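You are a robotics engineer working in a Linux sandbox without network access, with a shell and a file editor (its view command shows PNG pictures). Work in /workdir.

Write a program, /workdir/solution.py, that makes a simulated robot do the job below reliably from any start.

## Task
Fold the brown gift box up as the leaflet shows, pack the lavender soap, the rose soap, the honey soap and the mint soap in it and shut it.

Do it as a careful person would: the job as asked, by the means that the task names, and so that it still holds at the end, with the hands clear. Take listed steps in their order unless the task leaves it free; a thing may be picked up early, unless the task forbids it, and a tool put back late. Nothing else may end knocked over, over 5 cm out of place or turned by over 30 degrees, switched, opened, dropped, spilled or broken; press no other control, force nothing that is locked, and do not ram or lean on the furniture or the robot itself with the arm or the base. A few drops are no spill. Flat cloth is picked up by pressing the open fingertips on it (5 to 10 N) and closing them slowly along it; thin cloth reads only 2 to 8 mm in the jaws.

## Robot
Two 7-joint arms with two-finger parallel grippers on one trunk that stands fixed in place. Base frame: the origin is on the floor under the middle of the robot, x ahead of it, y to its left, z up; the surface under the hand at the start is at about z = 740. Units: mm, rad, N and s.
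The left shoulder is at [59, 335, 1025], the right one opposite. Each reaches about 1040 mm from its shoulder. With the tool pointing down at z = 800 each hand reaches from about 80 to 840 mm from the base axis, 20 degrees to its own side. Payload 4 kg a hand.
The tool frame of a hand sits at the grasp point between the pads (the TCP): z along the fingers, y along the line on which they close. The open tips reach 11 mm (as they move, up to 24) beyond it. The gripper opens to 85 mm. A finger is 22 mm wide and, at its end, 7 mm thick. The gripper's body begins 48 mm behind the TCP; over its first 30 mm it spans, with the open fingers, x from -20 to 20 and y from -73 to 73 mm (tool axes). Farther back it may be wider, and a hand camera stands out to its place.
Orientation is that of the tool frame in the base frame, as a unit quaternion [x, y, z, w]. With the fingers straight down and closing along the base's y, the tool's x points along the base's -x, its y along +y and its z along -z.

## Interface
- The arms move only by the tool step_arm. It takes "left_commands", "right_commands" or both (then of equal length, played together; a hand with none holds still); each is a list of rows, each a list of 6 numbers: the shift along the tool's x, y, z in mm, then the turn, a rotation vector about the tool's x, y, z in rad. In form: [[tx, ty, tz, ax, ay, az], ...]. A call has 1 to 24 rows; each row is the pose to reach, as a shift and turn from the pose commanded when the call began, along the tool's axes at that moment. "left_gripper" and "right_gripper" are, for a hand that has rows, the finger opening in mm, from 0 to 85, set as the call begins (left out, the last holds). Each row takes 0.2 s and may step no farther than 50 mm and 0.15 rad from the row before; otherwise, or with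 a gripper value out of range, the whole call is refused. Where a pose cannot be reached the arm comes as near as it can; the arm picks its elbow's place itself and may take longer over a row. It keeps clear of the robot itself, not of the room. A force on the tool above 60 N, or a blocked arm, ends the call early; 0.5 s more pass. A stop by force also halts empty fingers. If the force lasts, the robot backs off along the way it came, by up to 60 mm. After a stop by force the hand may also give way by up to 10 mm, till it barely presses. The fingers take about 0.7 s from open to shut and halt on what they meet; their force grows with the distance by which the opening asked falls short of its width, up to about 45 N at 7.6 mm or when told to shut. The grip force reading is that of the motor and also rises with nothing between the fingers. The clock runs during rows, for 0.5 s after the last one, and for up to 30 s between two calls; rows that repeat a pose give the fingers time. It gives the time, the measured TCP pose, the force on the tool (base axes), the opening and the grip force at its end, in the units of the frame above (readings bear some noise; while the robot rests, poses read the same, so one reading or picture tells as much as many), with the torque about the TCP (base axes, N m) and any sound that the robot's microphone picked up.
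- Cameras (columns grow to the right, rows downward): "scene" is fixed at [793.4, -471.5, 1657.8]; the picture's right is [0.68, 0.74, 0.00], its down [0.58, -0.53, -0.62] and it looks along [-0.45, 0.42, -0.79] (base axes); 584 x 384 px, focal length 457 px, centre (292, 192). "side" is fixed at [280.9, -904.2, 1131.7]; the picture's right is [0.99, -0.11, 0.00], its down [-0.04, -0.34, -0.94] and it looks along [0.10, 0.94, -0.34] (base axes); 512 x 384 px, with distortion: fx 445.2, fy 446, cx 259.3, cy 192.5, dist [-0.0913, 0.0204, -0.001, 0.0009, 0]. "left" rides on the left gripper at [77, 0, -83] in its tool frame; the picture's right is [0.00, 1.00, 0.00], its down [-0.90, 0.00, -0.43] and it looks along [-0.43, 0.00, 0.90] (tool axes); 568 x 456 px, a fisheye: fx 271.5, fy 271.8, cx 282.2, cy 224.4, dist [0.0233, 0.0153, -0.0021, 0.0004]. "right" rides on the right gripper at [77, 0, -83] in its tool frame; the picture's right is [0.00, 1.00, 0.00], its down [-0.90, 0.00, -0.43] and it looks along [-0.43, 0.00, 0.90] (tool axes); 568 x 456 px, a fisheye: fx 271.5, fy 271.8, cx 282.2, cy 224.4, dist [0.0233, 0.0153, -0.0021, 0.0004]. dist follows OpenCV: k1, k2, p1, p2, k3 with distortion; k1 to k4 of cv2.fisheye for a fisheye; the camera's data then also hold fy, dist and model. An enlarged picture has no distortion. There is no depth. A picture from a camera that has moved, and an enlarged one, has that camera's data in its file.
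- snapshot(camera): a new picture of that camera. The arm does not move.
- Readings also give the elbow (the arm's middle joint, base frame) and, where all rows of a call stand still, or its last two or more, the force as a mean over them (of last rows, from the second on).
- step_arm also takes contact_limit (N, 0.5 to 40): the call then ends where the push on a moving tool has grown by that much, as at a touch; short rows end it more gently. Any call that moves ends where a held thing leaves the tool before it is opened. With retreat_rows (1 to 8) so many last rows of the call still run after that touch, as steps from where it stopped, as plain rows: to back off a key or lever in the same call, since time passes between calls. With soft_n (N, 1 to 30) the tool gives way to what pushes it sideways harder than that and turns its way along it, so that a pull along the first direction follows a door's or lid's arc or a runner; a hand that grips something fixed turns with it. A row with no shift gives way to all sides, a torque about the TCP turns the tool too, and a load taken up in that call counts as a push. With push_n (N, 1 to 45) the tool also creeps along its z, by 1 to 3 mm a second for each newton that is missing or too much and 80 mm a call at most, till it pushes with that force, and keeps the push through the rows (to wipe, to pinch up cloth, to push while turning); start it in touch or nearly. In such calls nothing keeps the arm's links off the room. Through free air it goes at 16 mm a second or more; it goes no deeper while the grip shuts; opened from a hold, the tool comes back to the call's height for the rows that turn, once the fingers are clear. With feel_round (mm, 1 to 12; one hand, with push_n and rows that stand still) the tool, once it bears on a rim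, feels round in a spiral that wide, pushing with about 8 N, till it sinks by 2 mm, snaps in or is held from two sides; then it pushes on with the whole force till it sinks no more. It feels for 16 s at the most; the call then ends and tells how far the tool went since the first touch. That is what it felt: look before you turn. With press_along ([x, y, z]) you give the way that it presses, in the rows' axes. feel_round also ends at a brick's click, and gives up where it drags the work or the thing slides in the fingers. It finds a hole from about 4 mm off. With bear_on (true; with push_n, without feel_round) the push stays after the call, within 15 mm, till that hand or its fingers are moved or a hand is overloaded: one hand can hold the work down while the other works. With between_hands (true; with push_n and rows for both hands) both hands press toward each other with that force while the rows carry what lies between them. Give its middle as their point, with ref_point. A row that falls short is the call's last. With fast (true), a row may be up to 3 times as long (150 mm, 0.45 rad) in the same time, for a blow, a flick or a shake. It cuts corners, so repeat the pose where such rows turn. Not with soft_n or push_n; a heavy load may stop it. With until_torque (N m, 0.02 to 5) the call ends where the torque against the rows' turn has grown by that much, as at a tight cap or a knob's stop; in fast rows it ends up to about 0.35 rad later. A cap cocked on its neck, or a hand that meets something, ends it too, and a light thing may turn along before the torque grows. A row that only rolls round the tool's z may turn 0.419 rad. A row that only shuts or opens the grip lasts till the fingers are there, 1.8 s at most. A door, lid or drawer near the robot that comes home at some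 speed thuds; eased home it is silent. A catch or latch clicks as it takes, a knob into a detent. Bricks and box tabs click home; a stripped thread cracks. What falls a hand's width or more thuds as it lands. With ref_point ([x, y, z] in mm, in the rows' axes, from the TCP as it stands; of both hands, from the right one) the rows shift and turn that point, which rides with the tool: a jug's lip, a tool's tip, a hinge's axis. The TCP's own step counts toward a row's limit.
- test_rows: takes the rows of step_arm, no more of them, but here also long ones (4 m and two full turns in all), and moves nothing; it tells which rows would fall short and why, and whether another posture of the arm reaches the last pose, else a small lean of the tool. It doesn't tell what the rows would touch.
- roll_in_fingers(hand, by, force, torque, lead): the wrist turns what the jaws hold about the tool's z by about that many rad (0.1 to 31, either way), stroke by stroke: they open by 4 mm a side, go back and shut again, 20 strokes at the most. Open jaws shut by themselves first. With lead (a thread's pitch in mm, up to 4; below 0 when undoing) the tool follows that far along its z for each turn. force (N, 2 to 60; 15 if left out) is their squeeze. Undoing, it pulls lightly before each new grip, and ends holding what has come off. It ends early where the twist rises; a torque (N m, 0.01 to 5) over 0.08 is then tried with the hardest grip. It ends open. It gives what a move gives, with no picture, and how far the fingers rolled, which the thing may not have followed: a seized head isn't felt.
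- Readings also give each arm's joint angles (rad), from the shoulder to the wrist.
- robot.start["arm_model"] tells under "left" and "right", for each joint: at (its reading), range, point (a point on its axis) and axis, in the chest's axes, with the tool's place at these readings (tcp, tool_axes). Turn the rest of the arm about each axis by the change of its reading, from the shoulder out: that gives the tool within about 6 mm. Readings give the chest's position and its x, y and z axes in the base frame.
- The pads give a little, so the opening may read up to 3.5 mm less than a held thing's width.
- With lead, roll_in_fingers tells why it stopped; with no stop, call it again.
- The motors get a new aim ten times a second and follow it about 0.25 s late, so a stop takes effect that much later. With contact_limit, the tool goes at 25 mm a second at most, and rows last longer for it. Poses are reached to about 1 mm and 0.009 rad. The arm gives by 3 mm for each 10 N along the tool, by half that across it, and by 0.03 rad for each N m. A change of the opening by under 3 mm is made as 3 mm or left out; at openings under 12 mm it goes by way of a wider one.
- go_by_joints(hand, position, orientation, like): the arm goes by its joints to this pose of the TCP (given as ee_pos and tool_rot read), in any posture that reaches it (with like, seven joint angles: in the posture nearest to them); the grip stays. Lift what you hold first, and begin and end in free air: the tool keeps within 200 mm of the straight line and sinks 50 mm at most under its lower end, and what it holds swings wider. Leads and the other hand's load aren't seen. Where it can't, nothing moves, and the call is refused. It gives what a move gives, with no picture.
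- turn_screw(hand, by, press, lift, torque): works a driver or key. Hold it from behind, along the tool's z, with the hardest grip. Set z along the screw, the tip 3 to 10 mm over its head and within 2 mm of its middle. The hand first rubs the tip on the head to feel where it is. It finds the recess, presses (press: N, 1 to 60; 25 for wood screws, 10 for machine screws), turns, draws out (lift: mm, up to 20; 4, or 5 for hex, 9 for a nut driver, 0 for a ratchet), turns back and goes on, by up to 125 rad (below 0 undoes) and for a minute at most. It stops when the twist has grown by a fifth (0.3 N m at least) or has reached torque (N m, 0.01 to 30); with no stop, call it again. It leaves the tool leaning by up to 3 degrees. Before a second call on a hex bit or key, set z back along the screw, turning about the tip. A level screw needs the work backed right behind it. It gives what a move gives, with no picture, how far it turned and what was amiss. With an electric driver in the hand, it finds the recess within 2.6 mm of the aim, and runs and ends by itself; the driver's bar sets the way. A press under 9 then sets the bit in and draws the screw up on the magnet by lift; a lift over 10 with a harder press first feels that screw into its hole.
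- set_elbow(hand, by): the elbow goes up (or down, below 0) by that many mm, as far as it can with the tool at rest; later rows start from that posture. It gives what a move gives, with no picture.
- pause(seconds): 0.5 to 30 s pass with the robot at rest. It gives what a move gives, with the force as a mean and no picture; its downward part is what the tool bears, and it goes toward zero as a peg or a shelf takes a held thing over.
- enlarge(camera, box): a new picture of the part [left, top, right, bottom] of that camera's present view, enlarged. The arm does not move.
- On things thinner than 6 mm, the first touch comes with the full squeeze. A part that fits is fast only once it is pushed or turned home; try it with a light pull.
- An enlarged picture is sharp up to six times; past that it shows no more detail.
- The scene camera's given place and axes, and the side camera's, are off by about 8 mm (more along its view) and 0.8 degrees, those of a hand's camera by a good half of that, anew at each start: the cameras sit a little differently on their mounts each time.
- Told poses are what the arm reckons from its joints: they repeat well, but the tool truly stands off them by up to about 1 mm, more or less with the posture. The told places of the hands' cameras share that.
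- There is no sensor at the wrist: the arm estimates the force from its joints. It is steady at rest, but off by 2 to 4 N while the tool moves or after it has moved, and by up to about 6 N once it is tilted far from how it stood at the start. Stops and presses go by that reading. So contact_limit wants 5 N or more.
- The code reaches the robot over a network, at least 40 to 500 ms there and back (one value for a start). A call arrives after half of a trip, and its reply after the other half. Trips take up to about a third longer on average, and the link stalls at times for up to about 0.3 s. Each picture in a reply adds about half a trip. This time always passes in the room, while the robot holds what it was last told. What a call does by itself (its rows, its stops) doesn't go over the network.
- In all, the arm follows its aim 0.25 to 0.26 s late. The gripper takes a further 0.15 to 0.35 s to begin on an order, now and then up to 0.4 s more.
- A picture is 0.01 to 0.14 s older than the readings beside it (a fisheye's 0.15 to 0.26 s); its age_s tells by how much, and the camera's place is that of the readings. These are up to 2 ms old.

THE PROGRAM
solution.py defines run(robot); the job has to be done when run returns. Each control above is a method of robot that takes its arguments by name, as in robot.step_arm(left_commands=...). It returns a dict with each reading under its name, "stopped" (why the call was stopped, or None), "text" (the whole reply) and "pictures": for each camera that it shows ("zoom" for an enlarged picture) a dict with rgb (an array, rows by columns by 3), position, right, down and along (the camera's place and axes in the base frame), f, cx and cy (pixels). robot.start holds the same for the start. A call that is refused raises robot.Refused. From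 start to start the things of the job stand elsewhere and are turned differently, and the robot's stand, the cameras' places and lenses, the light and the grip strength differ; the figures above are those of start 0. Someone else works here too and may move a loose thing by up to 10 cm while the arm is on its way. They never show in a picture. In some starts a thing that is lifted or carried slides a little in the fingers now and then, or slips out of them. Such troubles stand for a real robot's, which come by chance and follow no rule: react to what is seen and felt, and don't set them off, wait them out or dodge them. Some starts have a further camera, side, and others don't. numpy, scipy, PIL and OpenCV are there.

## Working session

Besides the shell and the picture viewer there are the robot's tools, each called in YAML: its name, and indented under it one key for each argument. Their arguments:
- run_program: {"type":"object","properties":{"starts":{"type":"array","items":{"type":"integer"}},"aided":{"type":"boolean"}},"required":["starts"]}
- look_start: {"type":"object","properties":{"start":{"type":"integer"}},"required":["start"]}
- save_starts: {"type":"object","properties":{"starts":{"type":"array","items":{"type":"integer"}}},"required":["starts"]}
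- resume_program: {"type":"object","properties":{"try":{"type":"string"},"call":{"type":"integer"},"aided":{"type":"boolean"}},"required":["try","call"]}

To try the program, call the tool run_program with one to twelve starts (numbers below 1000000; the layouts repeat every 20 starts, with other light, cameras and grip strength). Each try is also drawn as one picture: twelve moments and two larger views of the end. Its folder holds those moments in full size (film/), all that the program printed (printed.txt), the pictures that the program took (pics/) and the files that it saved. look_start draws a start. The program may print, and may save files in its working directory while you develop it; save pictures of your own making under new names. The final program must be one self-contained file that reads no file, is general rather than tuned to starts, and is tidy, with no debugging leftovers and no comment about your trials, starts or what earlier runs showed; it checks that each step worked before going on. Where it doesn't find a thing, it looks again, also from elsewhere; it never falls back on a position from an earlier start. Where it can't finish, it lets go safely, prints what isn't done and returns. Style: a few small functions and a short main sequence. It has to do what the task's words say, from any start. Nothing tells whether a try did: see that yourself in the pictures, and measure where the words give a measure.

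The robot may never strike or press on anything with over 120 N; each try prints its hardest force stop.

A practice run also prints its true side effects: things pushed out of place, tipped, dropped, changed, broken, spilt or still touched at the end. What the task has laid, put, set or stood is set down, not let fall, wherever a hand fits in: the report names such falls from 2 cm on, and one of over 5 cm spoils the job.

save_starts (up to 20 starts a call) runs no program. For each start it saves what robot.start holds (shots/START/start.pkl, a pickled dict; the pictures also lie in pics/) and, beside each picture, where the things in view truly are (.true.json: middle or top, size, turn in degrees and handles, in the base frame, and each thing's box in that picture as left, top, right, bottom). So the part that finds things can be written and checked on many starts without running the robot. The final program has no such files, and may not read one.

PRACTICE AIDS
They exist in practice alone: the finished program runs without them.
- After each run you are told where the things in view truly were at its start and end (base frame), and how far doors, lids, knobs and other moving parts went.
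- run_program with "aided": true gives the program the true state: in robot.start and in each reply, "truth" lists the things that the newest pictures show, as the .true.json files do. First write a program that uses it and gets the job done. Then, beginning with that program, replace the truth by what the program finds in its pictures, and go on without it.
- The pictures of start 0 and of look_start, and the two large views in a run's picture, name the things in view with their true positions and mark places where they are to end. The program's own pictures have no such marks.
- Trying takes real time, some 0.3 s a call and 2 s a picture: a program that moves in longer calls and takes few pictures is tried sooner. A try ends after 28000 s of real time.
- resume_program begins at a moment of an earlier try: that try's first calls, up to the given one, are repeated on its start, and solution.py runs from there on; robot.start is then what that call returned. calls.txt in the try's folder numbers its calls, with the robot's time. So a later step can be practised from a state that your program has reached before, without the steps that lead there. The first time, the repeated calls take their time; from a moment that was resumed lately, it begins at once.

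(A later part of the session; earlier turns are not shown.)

run_program:
  starts: [45,48,53,56,57,59,42,47]
  aided: true

```text
start 45: the program ran to its end; ended at 1273 s after 668 calls; force stops 0; side effects: guest lavender was dropped, not set down; guest rose was dropped, not set down; lavender soap was let fall 9 cm into its place; rose soap was let fall 11 cm into its place; picture: runs/042_start45/film.png
truly, at the start (base frame, mm): brown gift box middle [415.0, -32.0, 741.0], turned -180.0 degrees; lavender soap middle [271.0, 276.0, 749.0], turned -145.0 degrees; brown gift box inside top [415.0, -33.0, 743.0], turned -180.0 degrees; rose soap middle [588.0, 214.0, 749.0], turned -123.0 degrees; honey soap middle [330.0, -494.0, 749.0], turned -120.0 degrees; mint soap middle [606.0, -413.0, 749.0], turned 12.0 degrees; brown gift box left front ear middle [517.0, 76.0, 741.0], turned to -0.0 degrees (shut 90.0, open 0.0); brown gift box wall top middle [415.0, 105.0, 741.0], turned to -0.0 degrees (shut 90.0, open 0.0); brown gift box inner wall middle [415.0, 133.0, 741.0], turned to 0.0 degrees (shut 90.0, open 0.0); brown gift box front wall middle [415.0, 76.0, 741.0], turned to -0.0 degrees (shut 90.0, open 0.0); brown gift box lid flap middle [416.0, -338.0, 741.0], turned to 0.0 degrees (shut 90.0, open 0.0); brown gift box left side middle [517.0, -31.0, 741.0], turned to -0.0 degrees (shut 90.0, open 0.0); brown gift box left lid wing middle [507.0, -244.0, 741.0], turned to 0.0 degrees (shut 90.0, open 0.0); brown gift box lid middle [415.0, -241.0, 741.0], turned to 0.0 degrees (shut 90.0, open 0.0); brown gift box right front ear middle [313.0, 76.0, 741.0], turned to -0.0 degrees (shut 90.0, open 0.0); brown gift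 box left back ear middle [517.0, -138.0, 741.0], turned to 0.0 degrees (shut 90.0, open 0.0)
truly, at the end (base frame, mm): brown gift box middle [464.0, 54.0, 741.0], turned 179.0 degrees; lavender soap middle [437.0, 88.0, 752.0], turned 92.0 degrees; brown gift box inside top [464.0, 52.0, 743.0], turned 179.0 degrees; rose soap middle [436.0, 21.0, 752.0], turned -91.0 degrees; honey soap middle [495.0, 84.0, 752.0], turned 89.0 degrees; mint soap middle [493.0, 20.0, 752.0], turned -91.0 degrees; brown gift box wall top middle [466.0, 133.0, 793.0], turned to 88.2 degrees (shut 90.0, open 0.0); brown gift box front wall middle [466.0, 136.0, 767.0], turned to 89.4 degrees (shut 90.0, open 0.0); brown gift box right front ear middle [418.0, 133.0, 767.0], turned to 89.6 degrees (shut 90.0, open 0.0); brown gift box inner wall middle [466.0, 129.0, 768.0], turned to 91.0 degrees (shut 90.0, open 0.0); brown gift box lid flap middle [465.0, 124.0, 767.0], turned to 85.8 degrees (shut 90.0, open 0.0); brown gift box left front ear middle [513.0, 132.0, 767.0], turned to 89.6 degrees (shut 90.0, open 0.0); brown gift box lid middle [464.0, 47.0, 790.0], turned to 94.0 degrees (shut 90.0, open 0.0); brown gift box right side middle [388.0, 55.0, 767.0], turned to 89.8 degrees (shut 90.0, open 0.0); brown gift box right lid wing middle [394.0, 51.0, 771.0], turned to 95.2 degrees (shut 90.0, open 0.0); brown gift box left lid wing middle [534.0, 49.0, 771.0], turned to 96.0 degrees (shut 90.0, open 0.0)
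truly, parts that move: brown gift box left front ear turns from 90 (shut) to 0 (open) degrees: -0 at the start, -0.1 to 132 on the way, 89.6 at the end; brown gift box wall top turns from 90 (shut) to 0 (open) degrees: -0 at the start, -0 to 97.4 on the way, 88.2 at the end; brown gift box inner wall turns from 90 (shut) to 0 (open) degrees: 0 at the start, 0 to 108.2 on the way, 91 at the end; brown gift box front wall turns from 90 (shut) to 0 (open) degrees: -0 at the start, -0 to 90.6 on the way, 89.4 at the end; brown gift box lid flap turns from 90 (shut) to 0 (open) degrees: 0 at the start, 0 to 100.5 on the way, 85.8 at the end; brown gift box left side turns from 90 (shut) to 0 (open) degrees: -0 at the start, -0 to 134 on the way, 89.5 at the end; brown gift box left lid wing turns from 90 (shut) to 0 (open) degrees: 0 at the start, 0 to 162.2 on the way, 96 at the end; brown gift box lid turns from 90 (shut) to 0 (open) degrees: 0 at the start, -1.2 to 94 on the way, 94 at the end
pack_soaps: TEST drop lavender at [ 15. -68.]
pack_soaps: TEST drop rose at [29. 17.]
pack_soaps: TEST drop honey at [-23.  20.]
pack_soaps: TEST drop mint at [-17. -96.]

start 48: the program ran to its end; ended at 1376 s after 746 calls; force stops 0; side effects: guest lavender was dropped, not set down; lavender soap was let fall 11 cm into its place; picture: runs/042_start48/film.png
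truly, at the start (base frame, mm): brown gift box middle [385.0, -134.0, 741.0], turned -27.0 degrees; lavender soap middle [480.0, 421.0, 749.0], turned -8.0 degrees; brown gift box inside top [386.0, -133.0, 743.0], turned -27.0 degrees; rose soap middle [416.0, 284.0, 749.0], turned -36.0 degrees; honey soap middle [659.0, -374.0, 749.0], turned 170.0 degrees; mint soap middle [360.0, -416.0, 749.0], turned -132.0 degrees; brown gift box left lid wing middle [401.0, 97.0, 741.0], turned to 0.0 degrees (shut 90.0, open 0.0); brown gift box lid flap middle [526.0, 138.0, 741.0], turned to 0.0 degrees (shut 90.0, open 0.0); brown gift box right front ear middle [427.0, -276.0, 741.0], turned to -0.0 degrees (shut 90.0, open 0.0); brown gift box lid middle [481.0, 52.0, 741.0], turned to 0.0 degrees (shut 90.0, open 0.0); brown gift box wall top middle [323.0, -255.0, 741.0], turned to -0.0 degrees (shut 90.0, open 0.0); brown gift box inner wall middle [310.0, -280.0, 741.0], turned to 0.0 degrees (shut 90.0, open 0.0); brown gift box front wall middle [336.0, -229.0, 741.0], turned to -0.0 degrees (shut 90.0, open 0.0); brown gift box left back ear middle [343.0, 8.0, 741.0], turned to 0.0 degrees (shut 90.0, open 0.0); brown gift box right side middle [476.0, -181.0, 741.0], turned to -0.0 degrees (shut 90.0, open 0.0); brown gift box back wall middle [434.0, -39.0, 741.0], turned to -0.0 degrees (shut 90.0, open 0.0)
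truly, at the end (base frame, mm): brown gift box middle [455.0, -57.0, 741.0], turned 0.0 degrees; lavender soap middle [426.0, -86.0, 752.0], turned 90.0 degrees; brown gift box inside top [455.0, -56.0, 743.0], turned 0.0 degrees; rose soap middle [424.0, -26.0, 752.0], turned -87.0 degrees; honey soap middle [483.0, -89.0, 752.0], turned -89.0 degrees; mint soap middle [482.0, -25.0, 752.0], turned -89.0 degrees; brown gift box wall top middle [456.0, -136.0, 793.0], turned to 87.5 degrees (shut 90.0, open 0.0); brown gift box front wall middle [456.0, -139.0, 767.0], turned to 89.4 degrees (shut 90.0, open 0.0); brown gift box inner wall middle [456.0, -132.0, 768.0], turned to 91.7 degrees (shut 90.0, open 0.0); brown gift box left front ear middle [408.0, -136.0, 767.0], turned to 89.6 degrees (shut 90.0, open 0.0); brown gift box lid flap middle [456.0, -127.0, 766.0], turned to 85.6 degrees (shut 90.0, open 0.0); brown gift box right front ear middle [503.0, -135.0, 767.0], turned to 89.6 degrees (shut 90.0, open 0.0); brown gift box lid middle [455.0, -50.0, 790.0], turned to 94.2 degrees (shut 90.0, open 0.0); brown gift box left side middle [378.0, -58.0, 767.0], turned to 89.6 degrees (shut 90.0, open 0.0); brown gift box left lid wing middle [385.0, -53.0, 770.0], turned to 95.8 degrees (shut 90.0, open 0.0); brown gift box right side middle [532.0, -57.0, 767.0], turned to 90.1 degrees (shut 90.0, open 0.0)
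truly, parts that move: brown gift box left lid wing turns from 90 (shut) to 0 (open) degrees: 0 at the start, 0 to 161.9 on the way, 95.8 at the end; brown gift box lid flap turns from 90 (shut) to 0 (open) degrees: 0 at the start, 0 to 103 on the way, 85.6 at the end; brown gift box right front ear turns from 90 (shut) to 0 (open) degrees: -0 at the start, -0 to 131.2 on the way, 89.6 at the end; brown gift box lid turns from 90 (shut) to 0 (open) degrees: 0 at the start, -1.1 to 94.2 on the way, 94.2 at the end; brown gift box wall top turns from 90 (shut) to 0 (open) degrees: -0 at the start, -0 to 97.5 on the way, 87.5 at the end; brown gift box inner wall turns from 90 (shut) to 0 (open) degrees: 0 at the start, 0 to 109.1 on the way, 91.7 at the end; brown gift box front wall turns from 90 (shut) to 0 (open) degrees: -0 at the start, -0 to 90.6 on the way, 89.4 at the end; brown gift box left back ear turns from 90 (shut) to 0 (open) degrees: 0 at the start, 0 to 172 on the way, 91.2 at the end
pack_soaps: TEST drop lavender at [36.  6.]
pack_soaps: TEST drop rose at [36. 85.]
pack_soaps: TEST drop honey at [-25.  73.]
pack_soaps: TEST drop mint at [-32.  85.]
pack_soaps: the mint soap slipped out of the fingers

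start 53: the program ran to its end; ended at 1224 s after 662 calls; force stops 0; side effects: guest lavender was dropped, not set down; guest mint was dropped, not set down; lavender soap was let fall 10 cm into its place; mint soap was let fall 6 cm into its place; picture: runs/042_start53/film.png
truly, at the start (base frame, mm): brown gift box middle [482.0, -54.0, 741.0], turned -24.0 degrees; lavender soap middle [387.0, 183.0, 749.0], turned 94.0 degrees; brown gift box inside top [483.0, -52.0, 743.0], turned -24.0 degrees; rose soap middle [428.0, 266.0, 749.0], turned -72.0 degrees; honey soap middle [572.0, -320.0, 749.0], turned -61.0 degrees; mint soap middle [562.0, -434.0, 749.0], turned 31.0 degrees; brown gift box right front ear middle [531.0, -194.0, 741.0], turned to -0.0 degrees (shut 90.0, open 0.0); brown gift box inner wall middle [414.0, -204.0, 741.0], turned to 0.0 degrees (shut 90.0, open 0.0); brown gift box wall top middle [426.0, -178.0, 741.0], turned to -0.0 degrees (shut 90.0, open 0.0); brown gift box front wall middle [438.0, -151.0, 741.0], turned to -0.0 degrees (shut 90.0, open 0.0); brown gift box left lid wing middle [486.0, 178.0, 741.0], turned to 0.0 degrees (shut 90.0, open 0.0); brown gift box left back ear middle [433.0, 86.0, 741.0], turned to 0.0 degrees (shut 90.0, open 0.0); brown gift box right side middle [575.0, -96.0, 741.0], turned to -0.0 degrees (shut 90.0, open 0.0); brown gift box lid middle [568.0, 137.0, 741.0], turned to 0.0 degrees (shut 90.0, open 0.0); brown gift box back wall middle [526.0, 44.0, 741.0], turned to -0.0 degrees (shut 90.0, open 0.0); brown gift box left front ear middle [345.0, -110.0, 741.0], turned to -0.0 degrees (shut 90.0, open 0.0)
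truly, at the end (base frame, mm): brown gift box middle [452.0, -42.0, 741.0], turned 3.0 degrees; lavender soap middle [425.0, -77.0, 752.0], turned -87.0 degrees; brown gift box inside top [452.0, -40.0, 743.0], turned 3.0 degrees; rose soap middle [421.0, -13.0, 752.0], turned -87.0 degrees; honey soap middle [481.0, -73.0, 752.0], turned -88.0 degrees; mint soap middle [518.0, -54.0, 763.0], turned -87.0 degrees; brown gift box right side middle [528.0, -38.0, 767.0], turned to 89.4 degrees (shut 90.0, open 0.0); brown gift box wall top middle [456.0, -120.0, 793.0], turned to 87.7 degrees (shut 90.0, open 0.0); brown gift box right front ear middle [503.0, -118.0, 767.0], turned to 89.6 degrees (shut 90.0, open 0.0); brown gift box lid flap middle [437.0, 257.0, 766.0], turned to 47.0 degrees (shut 90.0, open 0.0); brown gift box inner wall middle [455.0, -116.0, 768.0], turned to 91.5 degrees (shut 90.0, open 0.0); brown gift box right back ear middle [497.0, 33.0, 767.0], turned to 101.2 degrees (shut 90.0, open 0.0); brown gift box front wall middle [456.0, -124.0, 767.0], turned to 89.4 degrees (shut 90.0, open 0.0); brown gift box left front ear middle [408.0, -123.0, 767.0], turned to 89.6 degrees (shut 90.0, open 0.0); brown gift box right lid wing middle [511.0, 173.0, 767.0], turned to 96.8 degrees (shut 90.0, open 0.0); brown gift box left side middle [375.0, -46.0, 767.0], turned to 90.1 degrees (shut 90.0, open 0.0)
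truly, parts that move: brown gift box right front ear turns from 90 (shut) to 0 (open) degrees: -0 at the start, -0.2 to 132.6 on the way, 89.6 at the end; brown gift box inner wall turns from 90 (shut) to 0 (open) degrees: 0 at the start, 0 to 109.6 on the way, 91.5 at the end; brown gift box wall top turns from 90 (shut) to 0 (open) degrees: -0 at the start, -0 to 96.8 on the way, 87.7 at the end; brown gift box front wall turns from 90 (shut) to 0 (open) degrees: -0 at the start, -0 to 90.5 on the way, 89.4 at the end; brown gift box left lid wing turns from 90 (shut) to 0 (open) degrees: 0 at the start, 0 to 159.9 on the way, 95.1 at the end; brown gift box left back ear turns from 90 (shut) to 0 (open) degrees: 0 at the start, 0 to 172 on the way, 101.3 at the end; brown gift box right side turns from 90 (shut) to 0 (open) degrees: -0 at the start, -0 to 134.2 on the way, 89.4 at the end; brown gift box lid turns from 90 (shut) to 0 (open) degrees: 0 at the start, -1.3 to 13 on the way, -1.3 at the end
pack_soaps: the lavender soap is not in the fingers
pack_soaps: TEST drop lavender at [ 15. -62.]
pack_soaps: TEST drop rose at [  20. -111.]
pack_soaps: TEST drop honey at [ -38. -107.]
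pack_soaps: TEST drop mint at [-17. -31.]
pack_soaps: the mint soap is not in the fingers
pack_soaps: the mint soap is not in the fingers
pack_soaps: the mint soap is not in the fingers
not done: the mint soap is not in the fingers

start 56: the program ran to its end; ended at 1402 s after 729 calls; force stops 0; side effects: none; picture: runs/042_start56/film.png
truly, at the start (base frame, mm): brown gift box middle [474.0, -105.0, 741.0], turned -179.0 degrees; lavender soap middle [479.0, 298.0, 749.0], turned 44.0 degrees; brown gift box inside top [474.0, -106.0, 743.0], turned -179.0 degrees; rose soap middle [357.0, 176.0, 749.0], turned -31.0 degrees; honey soap middle [631.0, -426.0, 749.0], turned -43.0 degrees; mint soap middle [338.0, -472.0, 749.0], turned 150.0 degrees; brown gift box lid flap middle [482.0, -411.0, 741.0], turned to 0.0 degrees (shut 90.0, open 0.0); brown gift box lid middle [479.0, -314.0, 741.0], turned to 0.0 degrees (shut 90.0, open 0.0); brown gift box right lid wing middle [388.0, -320.0, 741.0], turned to 0.0 degrees (shut 90.0, open 0.0); brown gift box left lid wing middle [571.0, -315.0, 741.0], turned to 0.0 degrees (shut 90.0, open 0.0); brown gift box right front ear middle [369.0, 0.0, 741.0], turned to -0.0 degrees (shut 90.0, open 0.0); brown gift box wall top middle [470.0, 31.0, 741.0], turned to -0.0 degrees (shut 90.0, open 0.0); brown gift box inner wall middle [470.0, 60.0, 741.0], turned to 0.0 degrees (shut 90.0, open 0.0); brown gift box front wall middle [471.0, 3.0, 741.0], turned to -0.0 degrees (shut 90.0, open 0.0); brown gift box right side middle [372.0, -107.0, 741.0], turned to -0.0 degrees (shut 90.0, open 0.0); brown gift box back wall middle [477.0, -212.0, 741.0], turned to -0.0 degrees (shut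 90.0, open 0.0)
truly, at the end (base frame, mm): brown gift box middle [439.0, 73.0, 741.0], turned 180.0 degrees; lavender soap middle [413.0, 104.0, 752.0], turned -90.0 degrees; brown gift box inside top [439.0, 71.0, 743.0], turned 180.0 degrees; rose soap middle [413.0, 42.0, 752.0], turned 90.0 degrees; honey soap middle [470.0, 104.0, 752.0], turned -91.0 degrees; mint soap middle [470.0, 42.0, 752.0], turned 89.0 degrees; brown gift box wall top middle [440.0, 151.0, 793.0], turned to 87.6 degrees (shut 90.0, open 0.0); brown gift box front wall middle [440.0, 155.0, 767.0], turned to 89.4 degrees (shut 90.0, open 0.0); brown gift box inner wall middle [440.0, 148.0, 768.0], turned to 91.6 degrees (shut 90.0, open 0.0); brown gift box left front ear middle [487.0, 151.0, 767.0], turned to 89.6 degrees (shut 90.0, open 0.0); brown gift box lid flap middle [440.0, 143.0, 768.0], turned to 85.9 degrees (shut 90.0, open 0.0); brown gift box right front ear middle [392.0, 151.0, 767.0], turned to 89.6 degrees (shut 90.0, open 0.0); brown gift box lid middle [439.0, 66.0, 790.0], turned to 93.8 degrees (shut 90.0, open 0.0); brown gift box left side middle [516.0, 72.0, 767.0], turned to 89.5 degrees (shut 90.0, open 0.0); brown gift box left lid wing middle [509.0, 68.0, 771.0], turned to 95.9 degrees (shut 90.0, open 0.0); brown gift box right lid wing middle [369.0, 69.0, 771.0], turned to 94.4 degrees (shut 90.0, open 0.0)
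truly, parts that move: brown gift box lid flap turns from 90 (shut) to 0 (open) degrees: 0 at the start, 0 to 101.2 on the way, 85.9 at the end; brown gift box lid turns from 90 (shut) to 0 (open) degrees: 0 at the start, -1.1 to 93.8 on the way, 93.8 at the end; brown gift box right lid wing turns from 90 (shut) to 0 (open) degrees: 0 at the start, 0 to 159.6 on the way, 94.4 at the end; brown gift box left lid wing turns from 90 (shut) to 0 (open) degrees: 0 at the start, 0 to 162 on the way, 95.9 at the end; brown gift box right front ear turns from 90 (shut) to 0 (open) degrees: -0 at the start, -0 to 131 on the way, 89.6 at the end; brown gift box wall top turns from 90 (shut) to 0 (open) degrees: -0 at the start, -0 to 97.2 on the way, 87.6 at the end; brown gift box inner wall turns from 90 (shut) to 0 (open) degrees: 0 at the start, 0 to 109.4 on the way, 91.6 at the end; brown gift box front wall turns from 90 (shut) to 0 (open) degrees: -0 at the start, -0 to 90.6 on the way, 89.4 at the end
clear_way: the lavender soap slipped out of the fingers
pack_soaps: TEST drop lavender at [ 21. -74.]
pack_soaps: TEST drop rose at [16. 42.]
pack_soaps: TEST drop honey at [-20. -96.]
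pack_soaps: the honey soap slipped out of the fingers
pack_soaps: TEST drop mint at [-32. -97.]

start 57: the program ran to its end; ended at 1143 s after 584 calls; force stops 0; side effects: guest rose was dropped, not set down; rose soap was let fall 11 cm into its place; picture: runs/042_start57/film.png
truly, at the start (base frame, mm): brown gift box middle [426.0, 122.0, 741.0], turned -149.0 degrees; lavender soap middle [615.0, 269.0, 749.0], turned 124.0 degrees; brown gift box inside top [427.0, 121.0, 743.0], turned -149.0 degrees; rose soap middle [492.0, 351.0, 749.0], turned -71.0 degrees; honey soap middle [493.0, -303.0, 749.0], turned 162.0 degrees; mint soap middle [321.0, -193.0, 749.0], turned -48.0 degrees; brown gift box lid flap middle [585.0, -140.0, 741.0], turned to 0.0 degrees (shut 90.0, open 0.0); brown gift box right lid wing middle [458.0, -107.0, 741.0], turned to 0.0 degrees (shut 90.0, open 0.0); brown gift box lid middle [534.0, -57.0, 741.0], turned to 0.0 degrees (shut 90.0, open 0.0); brown gift box left lid wing middle [615.0, -13.0, 741.0], turned to 0.0 degrees (shut 90.0, open 0.0); brown gift box right back ear middle [394.0, -22.0, 741.0], turned to 0.0 degrees (shut 90.0, open 0.0); brown gift box back wall middle [482.0, 30.0, 741.0], turned to -0.0 degrees (shut 90.0, open 0.0); gift box leaflet middle [774.0, -49.0, 873.0], turned -87.0 degrees; brown gift box left front ear middle [458.0, 267.0, 741.0], turned to -0.0 degrees (shut 90.0, open 0.0); brown gift box left side middle [514.0, 175.0, 741.0], turned to -0.0 degrees (shut 90.0, open 0.0); brown gift box front wall middle [371.0, 214.0, 741.0], turned to -0.0 degrees (shut 90.0, open 0.0)
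truly, at the end (base frame, mm): brown gift box middle [454.0, 46.0, 741.0], turned -180.0 degrees; lavender soap middle [427.0, 76.0, 752.0], turned 91.0 degrees; brown gift box inside top [454.0, 44.0, 743.0], turned -180.0 degrees; rose soap middle [411.0, 12.0, 752.0], turned 64.0 degrees; honey soap middle [497.0, -398.0, 749.0], turned 180.0 degrees; mint soap middle [402.0, -445.0, 749.0], turned -2.0 degrees; brown gift box right back ear middle [406.0, -27.0, 767.0], turned to 101.4 degrees (shut 90.0, open 0.0); brown gift box right side middle [378.0, 45.0, 767.0], turned to 90.7 degrees (shut 90.0, open 0.0); brown gift box lid flap middle [455.0, -253.0, 766.0], turned to 50.4 degrees (shut 90.0, open 0.0); brown gift box left back ear middle [503.0, -28.0, 767.0], turned to 99.4 degrees (shut 90.0, open 0.0); brown gift box wall top middle [454.0, 124.0, 793.0], turned to 88.1 degrees (shut 90.0, open 0.0); brown gift box back wall middle [454.0, -62.0, 743.0], turned to 2.7 degrees (shut 90.0, open 0.0); brown gift box right front ear middle [407.0, 124.0, 767.0], turned to 89.6 degrees (shut 90.0, open 0.0); brown gift box inner wall middle [454.0, 120.0, 768.0], turned to 91.0 degrees (shut 90.0, open 0.0); brown gift box front wall middle [454.0, 127.0, 767.0], turned to 89.4 degrees (shut 90.0, open 0.0); brown gift box left side middle [531.0, 46.0, 767.0], turned to 89.1 degrees (shut 90.0, open 0.0)
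truly, parts that move: brown gift box lid flap turns from 90 (shut) to 0 (open) degrees: 0 at the start, 0 to 101.6 on the way, 50.4 at the end; brown gift box right lid wing turns from 90 (shut) to 0 (open) degrees: 0 at the start, 0 to 158.6 on the way, 94.4 at the end; brown gift box lid turns from 90 (shut) to 0 (open) degrees: 0 at the start, -1.1 to 12.8 on the way, -0.9 at the end; brown gift box left lid wing turns from 90 (shut) to 0 (open) degrees: 0 at the start, 0 to 160.8 on the way, 95.8 at the end; brown gift box right back ear turns from 90 (shut) to 0 (open) degrees: 0 at the start, 0 to 172 on the way, 101.4 at the end; brown gift box back wall turns from 90 (shut) to 0 (open) degrees: -0 at the start, -0.2 to 35 on the way, 2.7 at the end; brown gift box left front ear turns from 90 (shut) to 0 (open) degrees: -0 at the start, -0 to 134 on the way, 89.6 at the end; brown gift box left side turns from 90 (shut) to 0 (open) degrees: -0 at the start, -0 to 134 on the way, 89.1 at the end
fold_side: the far side is not folded far enough
pack_soaps: TEST drop lavender at [ 27. -89.]
pack_soaps: TEST drop rose at [38. 24.]
pack_soaps: the fingers do not get round the rose soap
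pack_soaps: the fingers do not get round the rose soap
pack_soaps: the fingers do not get round the rose soap
pack_soaps: the fingers do not get round the rose soap
pack_soaps: the fingers do not get round the rose soap
pack_soaps: the fingers do not get round the rose soap
not done: the fingers do not get round the rose soap

start 59: the program ran to its end; ended at 1316 s after 644 calls; force stops 0; side effects: guest lavender was dropped, not set down; guest mint was dropped, not set down; lavender soap was let fall 11 cm into its place; mint soap was let fall 8 cm into its place; picture: runs/042_start59/film.png
truly, at the start (base frame, mm): brown gift box middle [454.0, -37.0, 741.0], turned -1.0 degrees; lavender soap middle [537.0, 391.0, 749.0], turned 107.0 degrees; brown gift box inside top [455.0, -36.0, 743.0], turned -1.0 degrees; rose soap middle [655.0, 178.0, 749.0], turned -161.0 degrees; honey soap middle [474.0, -376.0, 749.0], turned 118.0 degrees; mint soap middle [349.0, -314.0, 749.0], turned 2.0 degrees; brown gift box inner wall middle [451.0, -202.0, 741.0], turned to 0.0 degrees (shut 90.0, open 0.0); brown gift box wall top middle [452.0, -173.0, 741.0], turned to -0.0 degrees (shut 90.0, open 0.0); brown gift box front wall middle [452.0, -145.0, 741.0], turned to -0.0 degrees (shut 90.0, open 0.0); brown gift box right front ear middle [554.0, -147.0, 741.0], turned to -0.0 degrees (shut 90.0, open 0.0); brown gift box left front ear middle [350.0, -143.0, 741.0], turned to -0.0 degrees (shut 90.0, open 0.0); brown gift box lid middle [459.0, 172.0, 741.0], turned to 0.0 degrees (shut 90.0, open 0.0); brown gift box back wall middle [457.0, 70.0, 741.0], turned to -0.0 degrees (shut 90.0, open 0.0); brown gift box left lid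 wing middle [367.0, 177.0, 741.0], turned to 0.0 degrees (shut 90.0, open 0.0); brown gift box left back ear middle [355.0, 71.0, 741.0], turned to 0.0 degrees (shut 90.0, open 0.0); brown gift box right lid wing middle [550.0, 173.0, 741.0], turned to 0.0 degrees (shut 90.0, open 0.0)
truly, at the end (base frame, mm): brown gift box middle [455.0, -47.0, 741.0], turned 2.0 degrees; lavender soap middle [428.0, -78.0, 752.0], turned -88.0 degrees; brown gift box inside top [455.0, -46.0, 743.0], turned 2.0 degrees; rose soap middle [407.0, -14.0, 752.0], turned 106.0 degrees; honey soap middle [486.0, -84.0, 752.0], turned 86.0 degrees; mint soap middle [472.0, 1.0, 752.0], turned 93.0 degrees; brown gift box right back ear middle [501.0, 31.0, 767.0], turned to 91.6 degrees (shut 90.0, open 0.0); brown gift box left back ear middle [404.0, 24.0, 767.0], turned to 101.5 degrees (shut 90.0, open 0.0); brown gift box right side middle [531.0, -45.0, 767.0], turned to 89.9 degrees (shut 90.0, open 0.0); brown gift box back wall middle [452.0, 60.0, 743.0], turned to 2.5 degrees (shut 90.0, open 0.0); brown gift box left side middle [378.0, -50.0, 767.0], turned to 89.7 degrees (shut 90.0, open 0.0); brown gift box wall top middle [457.0, -126.0, 793.0], turned to 87.1 degrees (shut 90.0, open 0.0); brown gift box inner wall middle [457.0, -122.0, 768.0], turned to 92.1 degrees (shut 90.0, open 0.0); brown gift box right front ear middle [504.0, -125.0, 767.0], turned to 89.6 degrees (shut 90.0, open 0.0); brown gift box front wall middle [457.0, -129.0, 767.0], turned to 89.4 degrees (shut 90.0, open 0.0); brown gift box left front ear middle [410.0, -127.0, 767.0], turned to 89.6 degrees (shut 90.0, open 0.0)
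truly, parts that move: brown gift box inner wall turns from 90 (shut) to 0 (open) degrees: 0 at the start, 0 to 109.2 on the way, 92.1 at the end; brown gift box wall top turns from 90 (shut) to 0 (open) degrees: -0 at the start, -0 to 97.4 on the way, 87.1 at the end; brown gift box front wall turns from 90 (shut) to 0 (open) degrees: -0 at the start, -0 to 90.6 on the way, 89.4 at the end; brown gift box right front ear turns from 90 (shut) to 0 (open) degrees: -0 at the start, -0.3 to 132 on the way, 89.6 at the end; brown gift box left front ear turns from 90 (shut) to 0 (open) degrees: -0 at the start, -0 to 133 on the way, 89.6 at the end; brown gift box lid turns from 90 (shut) to 0 (open) degrees: 0 at the start, -0.9 to 12.9 on the way, -0.9 at the end; brown gift box back wall turns from 90 (shut) to 0 (open) degrees: -0 at the start, -0 to 35.5 on the way, 2.5 at the end; brown gift box left lid wing turns from 90 (shut) to 0 (open) degrees: 0 at the start, 0 to 159.5 on the way, 94.9 at the end
pack_soaps: TEST drop lavender at [35. 12.]
pack_soaps: TEST drop rose at [34. 57.]
pack_soaps: TEST drop honey at [-37.  67.]
pack_soaps: TEST drop mint at [-34.   0.]
pack_soaps: the mint soap is not in the fingers
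pack_soaps: the mint soap is not in the fingers
pack_soaps: the mint soap is not in the fingers
pack_soaps: the mint soap is not in the fingers
not done: the mint soap is not in the fingers

start 42: the program ran to its end; ended at 1100 s after 607 calls; force stops 0; side effects: none; picture: runs/042_start42/film.png
truly, at the start (base frame, mm): brown gift box middle [564.0, 49.0, 741.0], turned 170.0 degrees; lavender soap middle [472.0, 323.0, 749.0], turned 28.0 degrees; brown gift box inside top [564.0, 47.0, 743.0], turned 170.0 degrees; rose soap middle [670.0, 374.0, 749.0], turned 157.0 degrees; honey soap middle [701.0, -354.0, 749.0], turned -171.0 degrees; mint soap middle [427.0, -371.0, 749.0], turned 64.0 degrees; brown gift box right front ear middle [482.0, 173.0, 741.0], turned to -0.0 degrees (shut 90.0, open 0.0); brown gift box right side middle [463.0, 67.0, 741.0], turned to -0.0 degrees (shut 90.0, open 0.0); brown gift box right lid wing middle [437.0, -144.0, 741.0], turned to 0.0 degrees (shut 90.0, open 0.0); brown gift box front wall middle [583.0, 155.0, 741.0], turned to -0.0 degrees (shut 90.0, open 0.0); brown gift box lid flap middle [511.0, -253.0, 741.0], turned to 0.0 degrees (shut 90.0, open 0.0); brown gift box wall top middle [588.0, 183.0, 741.0], turned to -0.0 degrees (shut 90.0, open 0.0); brown gift box lid middle [528.0, -157.0, 741.0], turned to 0.0 degrees (shut 90.0, open 0.0); brown gift box inner wall middle [593.0, 211.0, 741.0], turned to 0.0 degrees (shut 90.0, open 0.0); brown gift box right back ear middle [445.0, -38.0, 741.0], turned to 0.0 degrees (shut 90.0, open 0.0); brown gift box back wall middle [545.0, -57.0, 741.0], turned to -0.0 degrees (shut 90.0, open 0.0)
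truly, at the end (base frame, mm): brown gift box middle [582.0, -13.0, 741.0], turned -112.0 degrees; lavender soap middle [533.0, -29.0, 752.0], turned 152.0 degrees; brown gift box inside top [583.0, -14.0, 743.0], turned -112.0 degrees; rose soap middle [594.0, -60.0, 752.0], turned -27.0 degrees; honey soap middle [558.0, 29.0, 752.0], turned 152.0 degrees; mint soap middle [618.0, 0.0, 752.0], turned -27.0 degrees; brown gift box right side middle [553.0, -84.0, 767.0], turned to 89.7 degrees (shut 90.0, open 0.0); brown gift box left front ear middle [527.0, 60.0, 767.0], turned to 89.6 degrees (shut 90.0, open 0.0); brown gift box right lid wing middle [659.0, -119.0, 860.0], turned to 95.5 degrees (shut 90.0, open 0.0); brown gift box right front ear middle [492.0, -28.0, 767.0], turned to 89.6 degrees (shut 90.0, open 0.0); brown gift box wall top middle [509.0, 16.0, 793.0], turned to 89.0 degrees (shut 90.0, open 0.0); brown gift box right back ear middle [632.0, -85.0, 767.0], turned to 99.0 degrees (shut 90.0, open 0.0); brown gift box front wall middle [506.0, 17.0, 767.0], turned to 89.4 degrees (shut 90.0, open 0.0); brown gift box inner wall middle [513.0, 15.0, 767.0], turned to 90.2 degrees (shut 90.0, open 0.0); brown gift box left side middle [611.0, 58.0, 767.0], turned to 89.2 degrees (shut 90.0, open 0.0); brown gift box lid middle [702.0, -61.0, 854.0], turned to 35.0 degrees (shut 90.0, open 0.0)
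truly, parts that move: brown gift box right front ear turns from 90 (shut) to 0 (open) degrees: -0 at the start, -0 to 131.7 on the way, 89.6 at the end; brown gift box right side turns from 90 (shut) to 0 (open) degrees: -0 at the start, -0 to 133.6 on the way, 89.7 at the end; brown gift box right lid wing turns from 90 (shut) to 0 (open) degrees: 0 at the start, 0 to 161.2 on the way, 95.5 at the end; brown gift box front wall turns from 90 (shut) to 0 (open) degrees: -0 at the start, -1 to 90.6 on the way, 89.4 at the end; brown gift box lid flap turns from 90 (shut) to 0 (open) degrees: 0 at the start, 0 to 99 on the way, 49.8 at the end; brown gift box wall top turns from 90 (shut) to 0 (open) degrees: -0 at the start, -0 to 97.3 on the way, 89 at the end; brown gift box lid turns from 90 (shut) to 0 (open) degrees: 0 at the start, -1.7 to 71.1 on the way, 35 at the end; brown gift box inner wall turns from 90 (shut) to 0 (open) degrees: 0 at the start, 0 to 109.2 on the way, 90.2 at the end
fold_side: the near side is not folded far enough
TEST slide in fold_front
fold_front: stopped in row 3 (right hand): the force on the tool changed by as much as was asked; the commanded pose now lies on the row's line, as far along as the tool got
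TEST slide in fold_back_wall
fold_back_wall: stopped in row 3 (left hand): the force on the tool changed by as much as was asked; the commanded pose now lies on the row's line, as far along as the tool got
pack_soaps: the rose soap is not in the fingers
TEST slide in shut_lid
shut_lid: stopped in row 3 (left hand): the force on the tool changed by as much as was asked; the commanded pose now lies on the row's line, as far along as the tool got
shut_lid: TEST no tuck
shut_lid: the side wall is not between the fingers

start 47: the program ran to its end; ended at 978 s after 563 calls; force stops 0; side effects: gift box lid is still touched; gift box flap is still touched; picture: runs/042_start47/film.png
truly, at the start (base frame, mm): brown gift box middle [605.0, -7.0, 741.0], turned -170.0 degrees; lavender soap middle [536.0, 240.0, 749.0], turned 2.0 degrees; brown gift box inside top [605.0, -8.0, 743.0], turned -170.0 degrees; rose soap middle [635.0, 290.0, 749.0], turned 55.0 degrees; honey soap middle [372.0, -317.0, 749.0], turned -64.0 degrees; mint soap middle [662.0, -406.0, 749.0], turned 122.0 degrees; brown gift box right lid wing middle [554.0, -232.0, 741.0], turned to 0.0 degrees (shut 90.0, open 0.0); brown gift box right back ear middle [524.0, -130.0, 741.0], turned to 0.0 degrees (shut 90.0, open 0.0); brown gift box right front ear middle [485.0, 80.0, 741.0], turned to -0.0 degrees (shut 90.0, open 0.0); brown gift box lid middle [643.0, -213.0, 741.0], turned to 0.0 degrees (shut 90.0, open 0.0); brown gift box lid flap middle [661.0, -308.0, 741.0], turned to 0.0 degrees (shut 90.0, open 0.0); brown gift box inner wall middle [575.0, 155.0, 741.0], turned to 0.0 degrees (shut 90.0, open 0.0); brown gift box wall top middle [580.0,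 127.0, 741.0], turned to -0.0 degrees (shut 90.0, open 0.0); brown gift box front wall middle [586.0, 99.0, 741.0], turned to -0.0 degrees (shut 90.0, open 0.0); brown gift box back wall middle [625.0, -112.0, 741.0], turned to -0.0 degrees (shut 90.0, open 0.0); brown gift box right side middle [505.0, -25.0, 741.0], turned to -0.0 degrees (shut 90.0, open 0.0)
truly, at the end (base frame, mm): brown gift box middle [479.0, 18.0, 741.0], turned -125.0 degrees; lavender soap middle [431.0, 24.0, 752.0], turned 139.0 degrees; brown gift box inside top [481.0, 17.0, 743.0], turned -125.0 degrees; rose soap middle [488.0, -22.0, 752.0], turned 142.0 degrees; honey soap middle [471.0, 69.0, 752.0], turned -39.0 degrees; mint soap middle [522.0, 27.0, 752.0], turned 142.0 degrees; brown gift box lid flap middle [477.0, 19.0, 923.0], turned to 45.0 degrees (shut 90.0, open 0.0); brown gift box lid middle [527.0, -16.0, 854.0], turned to 52.9 degrees (shut 90.0, open 0.0); brown gift box right lid wing middle [472.0, -63.0, 846.0], turned to 94.8 degrees (shut 90.0, open 0.0); brown gift box left lid wing middle [552.0, 53.0, 846.0], turned to 94.7 degrees (shut 90.0, open 0.0); brown gift box wall top middle [415.0, 63.0, 793.0], turned to 87.0 degrees (shut 90.0, open 0.0); brown gift box inner wall middle [418.0, 60.0, 768.0], turned to 92.2 degrees (shut 90.0, open 0.0); brown gift box right side middle [435.0, -45.0, 767.0], turned to 89.6 degrees (shut 90.0, open 0.0); brown gift box front wall middle [412.0, 64.0, 767.0], turned to 89.4 degrees (shut 90.0, open 0.0); brown gift box left side middle [523.0, 81.0, 767.0], turned to 89.0 degrees (shut 90.0, open 0.0); brown gift box right front ear middle [388.0, 24.0, 767.0], turned to 89.6 degrees (shut 90.0, open 0.0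)
truly, parts that move: brown gift box right lid wing turns from 90 (shut) to 0 (open) degrees: 0 at the start, 0 to 160 on the way, 94.8 at the end; brown gift box right back ear turns from 90 (shut) to 0 (open) degrees: 0 at the start, 0 to 172 on the way, 101.1 at the end; brown gift box right front ear turns from 90 (shut) to 0 (open) degrees: -0 at the start, -0 to 133.9 on the way, 89.6 at the end; brown gift box lid turns from 90 (shut) to 0 (open) degrees: 0 at the start, -1.8 to 65.7 on the way, 52.9 at the end; brown gift box lid flap turns from 90 (shut) to 0 (open) degrees: 0 at the start, 0 to 98.6 on the way, 45 at the end; brown gift box inner wall turns from 90 (shut) to 0 (open) degrees: 0 at the start, 0 to 109.1 on the way, 92.2 at the end; brown gift box wall top turns from 90 (shut) to 0 (open) degrees: -0 at the start, -0 to 97.4 on the way, 87 at the end; brown gift box front wall turns from 90 (shut) to 0 (open) degrees: -0 at the start, -0 to 90.6 on the way, 89.4 at the end
TEST slide in fold_front
fold_front: stopped in row 3 (right hand): the force on the tool changed by as much as was asked; the commanded pose now lies on the row's line, as far along as the tool got
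TEST slide in fold_back_wall
fold_back_wall: stopped in row 3 (left hand): the force on the tool changed by as much as was asked; the commanded pose now lies on the row's line, as far along as the tool got
pack_soaps: the mint soap is not in the fingers
TEST slide in shut_lid
shut_lid: stopped in row 3 (left hand): the force on the tool changed by as much as was asked; the commanded pose now lies on the row's line, as far along as the tool got
shut_lid: TEST no tuck
not done: row 1 steps farther than a row can; nothing moved
```

```bash
cd /workdir && cat runs/042_start42/printed.txt; echo; cat runs/042_start47/printed.txt; python dev/lg.py 042_start42 | tail -40; sed -n 345,430p final.py >/dev/null; cat src/p3.py | sed -n 150,240p
```

```text
fold_side: the near side is not folded far enough
TEST slide in fold_front
fold_front: stopped in row 3 (right hand): the force on the tool changed by as much as was asked; the commanded pose now lies on the row's line, as far along as the tool got
TEST slide in fold_back_wall
fold_back_wall: stopped in row 3 (left hand): the force on the tool changed by as much as was asked; the commanded pose now lies on the row's line, as far along as the tool got
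pack_soaps: the rose soap is not in the fingers
TEST slide in shut_lid
shut_lid: stopped in row 3 (left hand): the force on the tool changed by as much as was asked; the commanded pose now lies on the row's line, as far along as the tool got
shut_lid: TEST no tuck
shut_lid: the side wall is not between the fingers

TEST slide in fold_front
fold_front: stopped in row 3 (right hand): the force on the tool changed by as much as was asked; the commanded pose now lies on the row's line, as far along as the tool got
TEST slide in fold_back_wall
fold_back_wall: stopped in row 3 (left hand): the force on the tool changed by as much as was asked; the commanded pose now lies on the row's line, as far along as the tool got
pack_soaps: the mint soap is not in the fingers
TEST slide in shut_lid
shut_lid: stopped in row 3 (left hand): the force on the tool changed by as much as was asked; the commanded pose now lies on the row's line, as far along as the tool got
shut_lid: TEST no tuck
not done: row 1 steps farther than a row can; nothing moved
0 0s   | 564 49 -10 err
15 0s survey  | 564 49 -10 err
45 78s clear_way  | 564 49 -10 err
77 0s fold_side  | 558 51 -9 err [1.  1.1 0.6]
78 139s withdraw  | 558 51 -9 err
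110 0s fold_side Rs=78 | 552 52 -8 err [1.1 1.3 0.3]
123 0s slide  | 507 -1 0 err [1.1 1.2 0.3]
153 0s fold_side Ls=78 | 506 -2 -1 err [0.9 1.1 0.3]
233 0s fold_ear Ls=76 Rfe=68 Lfe=68 Rbe=101 Lbe=101 | 510 -1 0 err [1.6 1.5 0.4]
    246 fold_front:699 stopped in row 3 (right hand): the force on the tool changed by as much as was asked; the commanded pose now lies on the row's line, as far along as t
246 416s fold_front Rs=75 | 518 -1 0 err [0.8 0.7 0.1]
249 421s withdraw  | 518 -1 0 err
    277 fold_front:722 heard: click, click
284 0s fold_front Rs=90 Ls=89 Rfe=90 Lfe=90 fw=89 top=86 in=94 | 522 2 0 err [0.7 1.2 0.5]
    297 raise_back:750 stopped in row 3 (left hand): the force on the tool changed by as much as was asked; the commanded pose now lies on the row's line, as far along as th
297 499s fold_back_wall  | 525 -2 0 err [1.1 1.6 0.1]
300 504s withdraw  | 524 -2 0 err
323 560s fold_back_wall  | 527 -2 0 err [ 1.4 -0.4 -0.1]
350 604s fold_flap flap=48 | 528 -2 0 err [0.3 1.  0.2]
414 718s fold_wing bw=2 Rw=96 Lw=96 | 531 -3 -1 err [-0.5  0.9 -0.2]
447 780s pack_soaps  | 531 -3 -1 err [1.2 1.5 0.5]
448 781s withdraw  | 531 -3 -1 err
515 0s pack_soaps  | 531 -3 -1 err [1.4 1.6 0.5]
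    528 raise_back:750 stopped in row 3 (left hand): the force on the tool changed by as much as was asked; the commanded pose now lies on the row's line, as far along as th
528 936s shut_lid lid=-2 flap=52 | 534 5 0 err [1.2 1.5 0.5]
531 942s withdraw flap=48 | 534 6 0 err
553 986s shut_lid Rbe=99 Lbe=97 bw=91 lid=65 | 535 11 0 err [0.8 0.8 0.1]
554 987s withdraw lid=63 | 535 11 0 err
    560 raise_back:745 stopped in row 4 (left hand): the held thing left the tool; the commanded pose is now the measured one
564 1005s shut_lid top=89 in=90 bw=46 lid=35 flap=50 | 585 -14 68 err [ 16.8 -15.4 -89.6]
    565 withdraw:1038 stopped in row 3 (left hand): the held thing left the tool; the commanded pose is now the measured one
566 1008s withdraw  | 585 -13 68 err
605 0s shut_lid  | 582 -13 68 err [ -7.   -1.8 -93.4]
607 1100s spread_hands  | 582 -13 68 err
left []
right [(4, np.float64(0.01), 'raise_back:745')]
    goal = work_place(box, table)
    clear_way(arms, table, slide_way(box, goal))
    hand = side_hand(box)
    end = box.end(hand)
    stand_by(arms, box, other_hand(hand), -230 * end)
    locate(arms, box, hand, 130 * end)
    arms.go(hand, box.pose(hand, (84, 0, 110), (8, 0), 45), grip=45)
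    arms.go(hand, box.pose(hand, (81, 0, 26), (8, 0), 45), step=20)
    grip_side(arms, hand, box.pose(hand, (80.5, 0, 24), (8, 0)))
    way = slide_way(box, goal)
    arms.move({hand: [step.pose(hand, (80.5, 0, 24), (8, 0)) for step in way],
               other_hand(hand): [step.pose(other_hand(hand), (0, -230 * end, 150)) for step in way]}, 12)
    box.place = goal.place.copy()
    arms.release(hand)
    locate(arms, box, hand, 130 * end)
    if np.any(np.abs(box.place - goal.place) > (10, 20, 4)):
        raise Failed("the blank did not follow")


def fold_ear(arms, box, side, end):
    """Sweep an ear inwards with one finger; a back ear is also pinched, as nothing else will hold it in."""
    hand, x = box.back if end == "back" else box.front, SIDES[side]
    y = box.end(hand)
    hold(arms, box, other_hand(hand), (0, -12 if y > 0 else 25), 26 if y > 0 else 20, 130 if y > 0 else -95)

    def at(u, v, z, gap=70):
        return box.pose(hand, (x * u, y * v, z), (0, 5 * y), gap, edge=(-x * gap / 2, 0))

    arms.go(hand, at(118, 112, 120, 0), at(118, 112, 18, 0), grip=0, step=30)
    arms.go(hand, at(95, 112, 18, 0), step=20)
    arms.grip(hand, 70, at(60, 112, 20), 4)
    arms.go(hand, at(47, 102, 20), at(44, 88, 20), at(48, 62, 20), step=10)
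    if end == "back":
        arms.grip(hand, 9, at(70, 62, 18, 9), 6)
        arms.wait(5)
        arms.grip(hand, 40, at(60, 62, 20, 40))
        arms.go(hand, at(60, 62, 120, 40), step=30)
    else:
        arms.go(hand, at(52, 58, 20), at(48, 62, 20), at(44, 88, 20), at(47, 102, 20), at(58, 118, 20), step=10)
        arms.go(hand, at(60, 120, 120))
    box.bend({f"{side} {end} ear": 100 if end == "back" else 72, side + " side": 73})
    let_go(arms, other_hand(hand))
    check(box, locate(arms, box, hand, 130 if y > 0 else -95), {f"{side} {end} ear": 15})


def fold_front(arms, box):
    """Raise the front wall, roll its top and the inner wall over the ears, and click the tabs home."""
    hand, holder = box.front, box.back
    stand_by(arms, box, hand, -170)
    locate(arms, box, holder, 130)
    at = partial(box.across(hand, "front wall", edge=False), lean=0)

    def wall(x, z, lean, y=35, sway=28, gap=0):
        return box.pose(holder, (x, y, z), (lean, sway), gap)

    arms.go(hand, at(130, 110, lean=35), at(127, 9, lean=35), grip=0)
    arms.go(holder, wall(95, 110, 14, gap=45), grip=45)
    arms.go(holder, wall(88, 45, 14, gap=45), wall(82, 26, 14, gap=45), step=20)
    grip_side(arms, holder, wall(81.5, 22, 14))
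    arms.go(holder, wall(81.5, 46.5, 14, sway=32.8), step=6)  # tips the blank, so that a finger gets under its end
    arms.go(hand, at(99, 8, lean=35), step=10)
    arms.go(holder, wall(81.5, 22, 14), step=6, contact_limit=15)  # fails if the wall slid in the fingers
    arms.go(holder, wall(83, 14, 20), step=6)
    arms.go(hand, *[at(*radius * cos_sin(angle), lean=lean)
                    for angle, radius, lean in ((15, 99, 35), (30, 98, 35), (50, 96, 28), (68, 94, 15))], step=10)
    arms.go(holder, wall(76.5, 14, 0), step=6)
    arms.go(hand, at(10, 92), at(-12, 86), at(-30, 75), at(-36, 54), step=6)
    for _ in range(4):  # the far ear wedges under the wall's top unless it is let off a few times
        for _ in range(3):
            arms.go(hand, at(-38, 48), step=6)
            arms.go(hand, at(-38, 64), at(-38, 54), step=20)
        arms.go(hand, at(-42, 42), step=6)
        if arms.push(hand) < 14:
            break
    else:
        raise Failed("the front wall's top does not go over the ears")
    arms.go(hand, at(-46, 34), at(-44, 25), at(-37, 16), at(-30, 12, lean=-3), step=6)
    clicks = arms.clicks
    for push, seat in ((24, 44), (30, 42), (34, 40)):
        arms.go(hand, at(-31, 9, lean=-5, v=30), step=8)
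        arms.move({hand: [at(push - 31, 9 + push / 10, lean=-5, v=30)],
                   holder: [wall(76.5, 14, 0, y=35 + 0.8 * push)]}, 4)
        arms.move({hand: [at(-30, 12, lean=-5, v=30)], holder: [wall(76.5, 14, 0)]}, 6)
        arms.go(hand, at(-30, 80, v=30), at(-5, 80), at(-5, 60), step=12)
        arms.go(hand, at(-5, seat), step=4)
        arms.go(hand, at(-5, 80), step=12)
        if arms.clicks > clicks:
            break
        arms.go(hand, at(-45, 80), at(-45, 20), step=12)
    else:
        raise Failed("the tabs do not click home")
```

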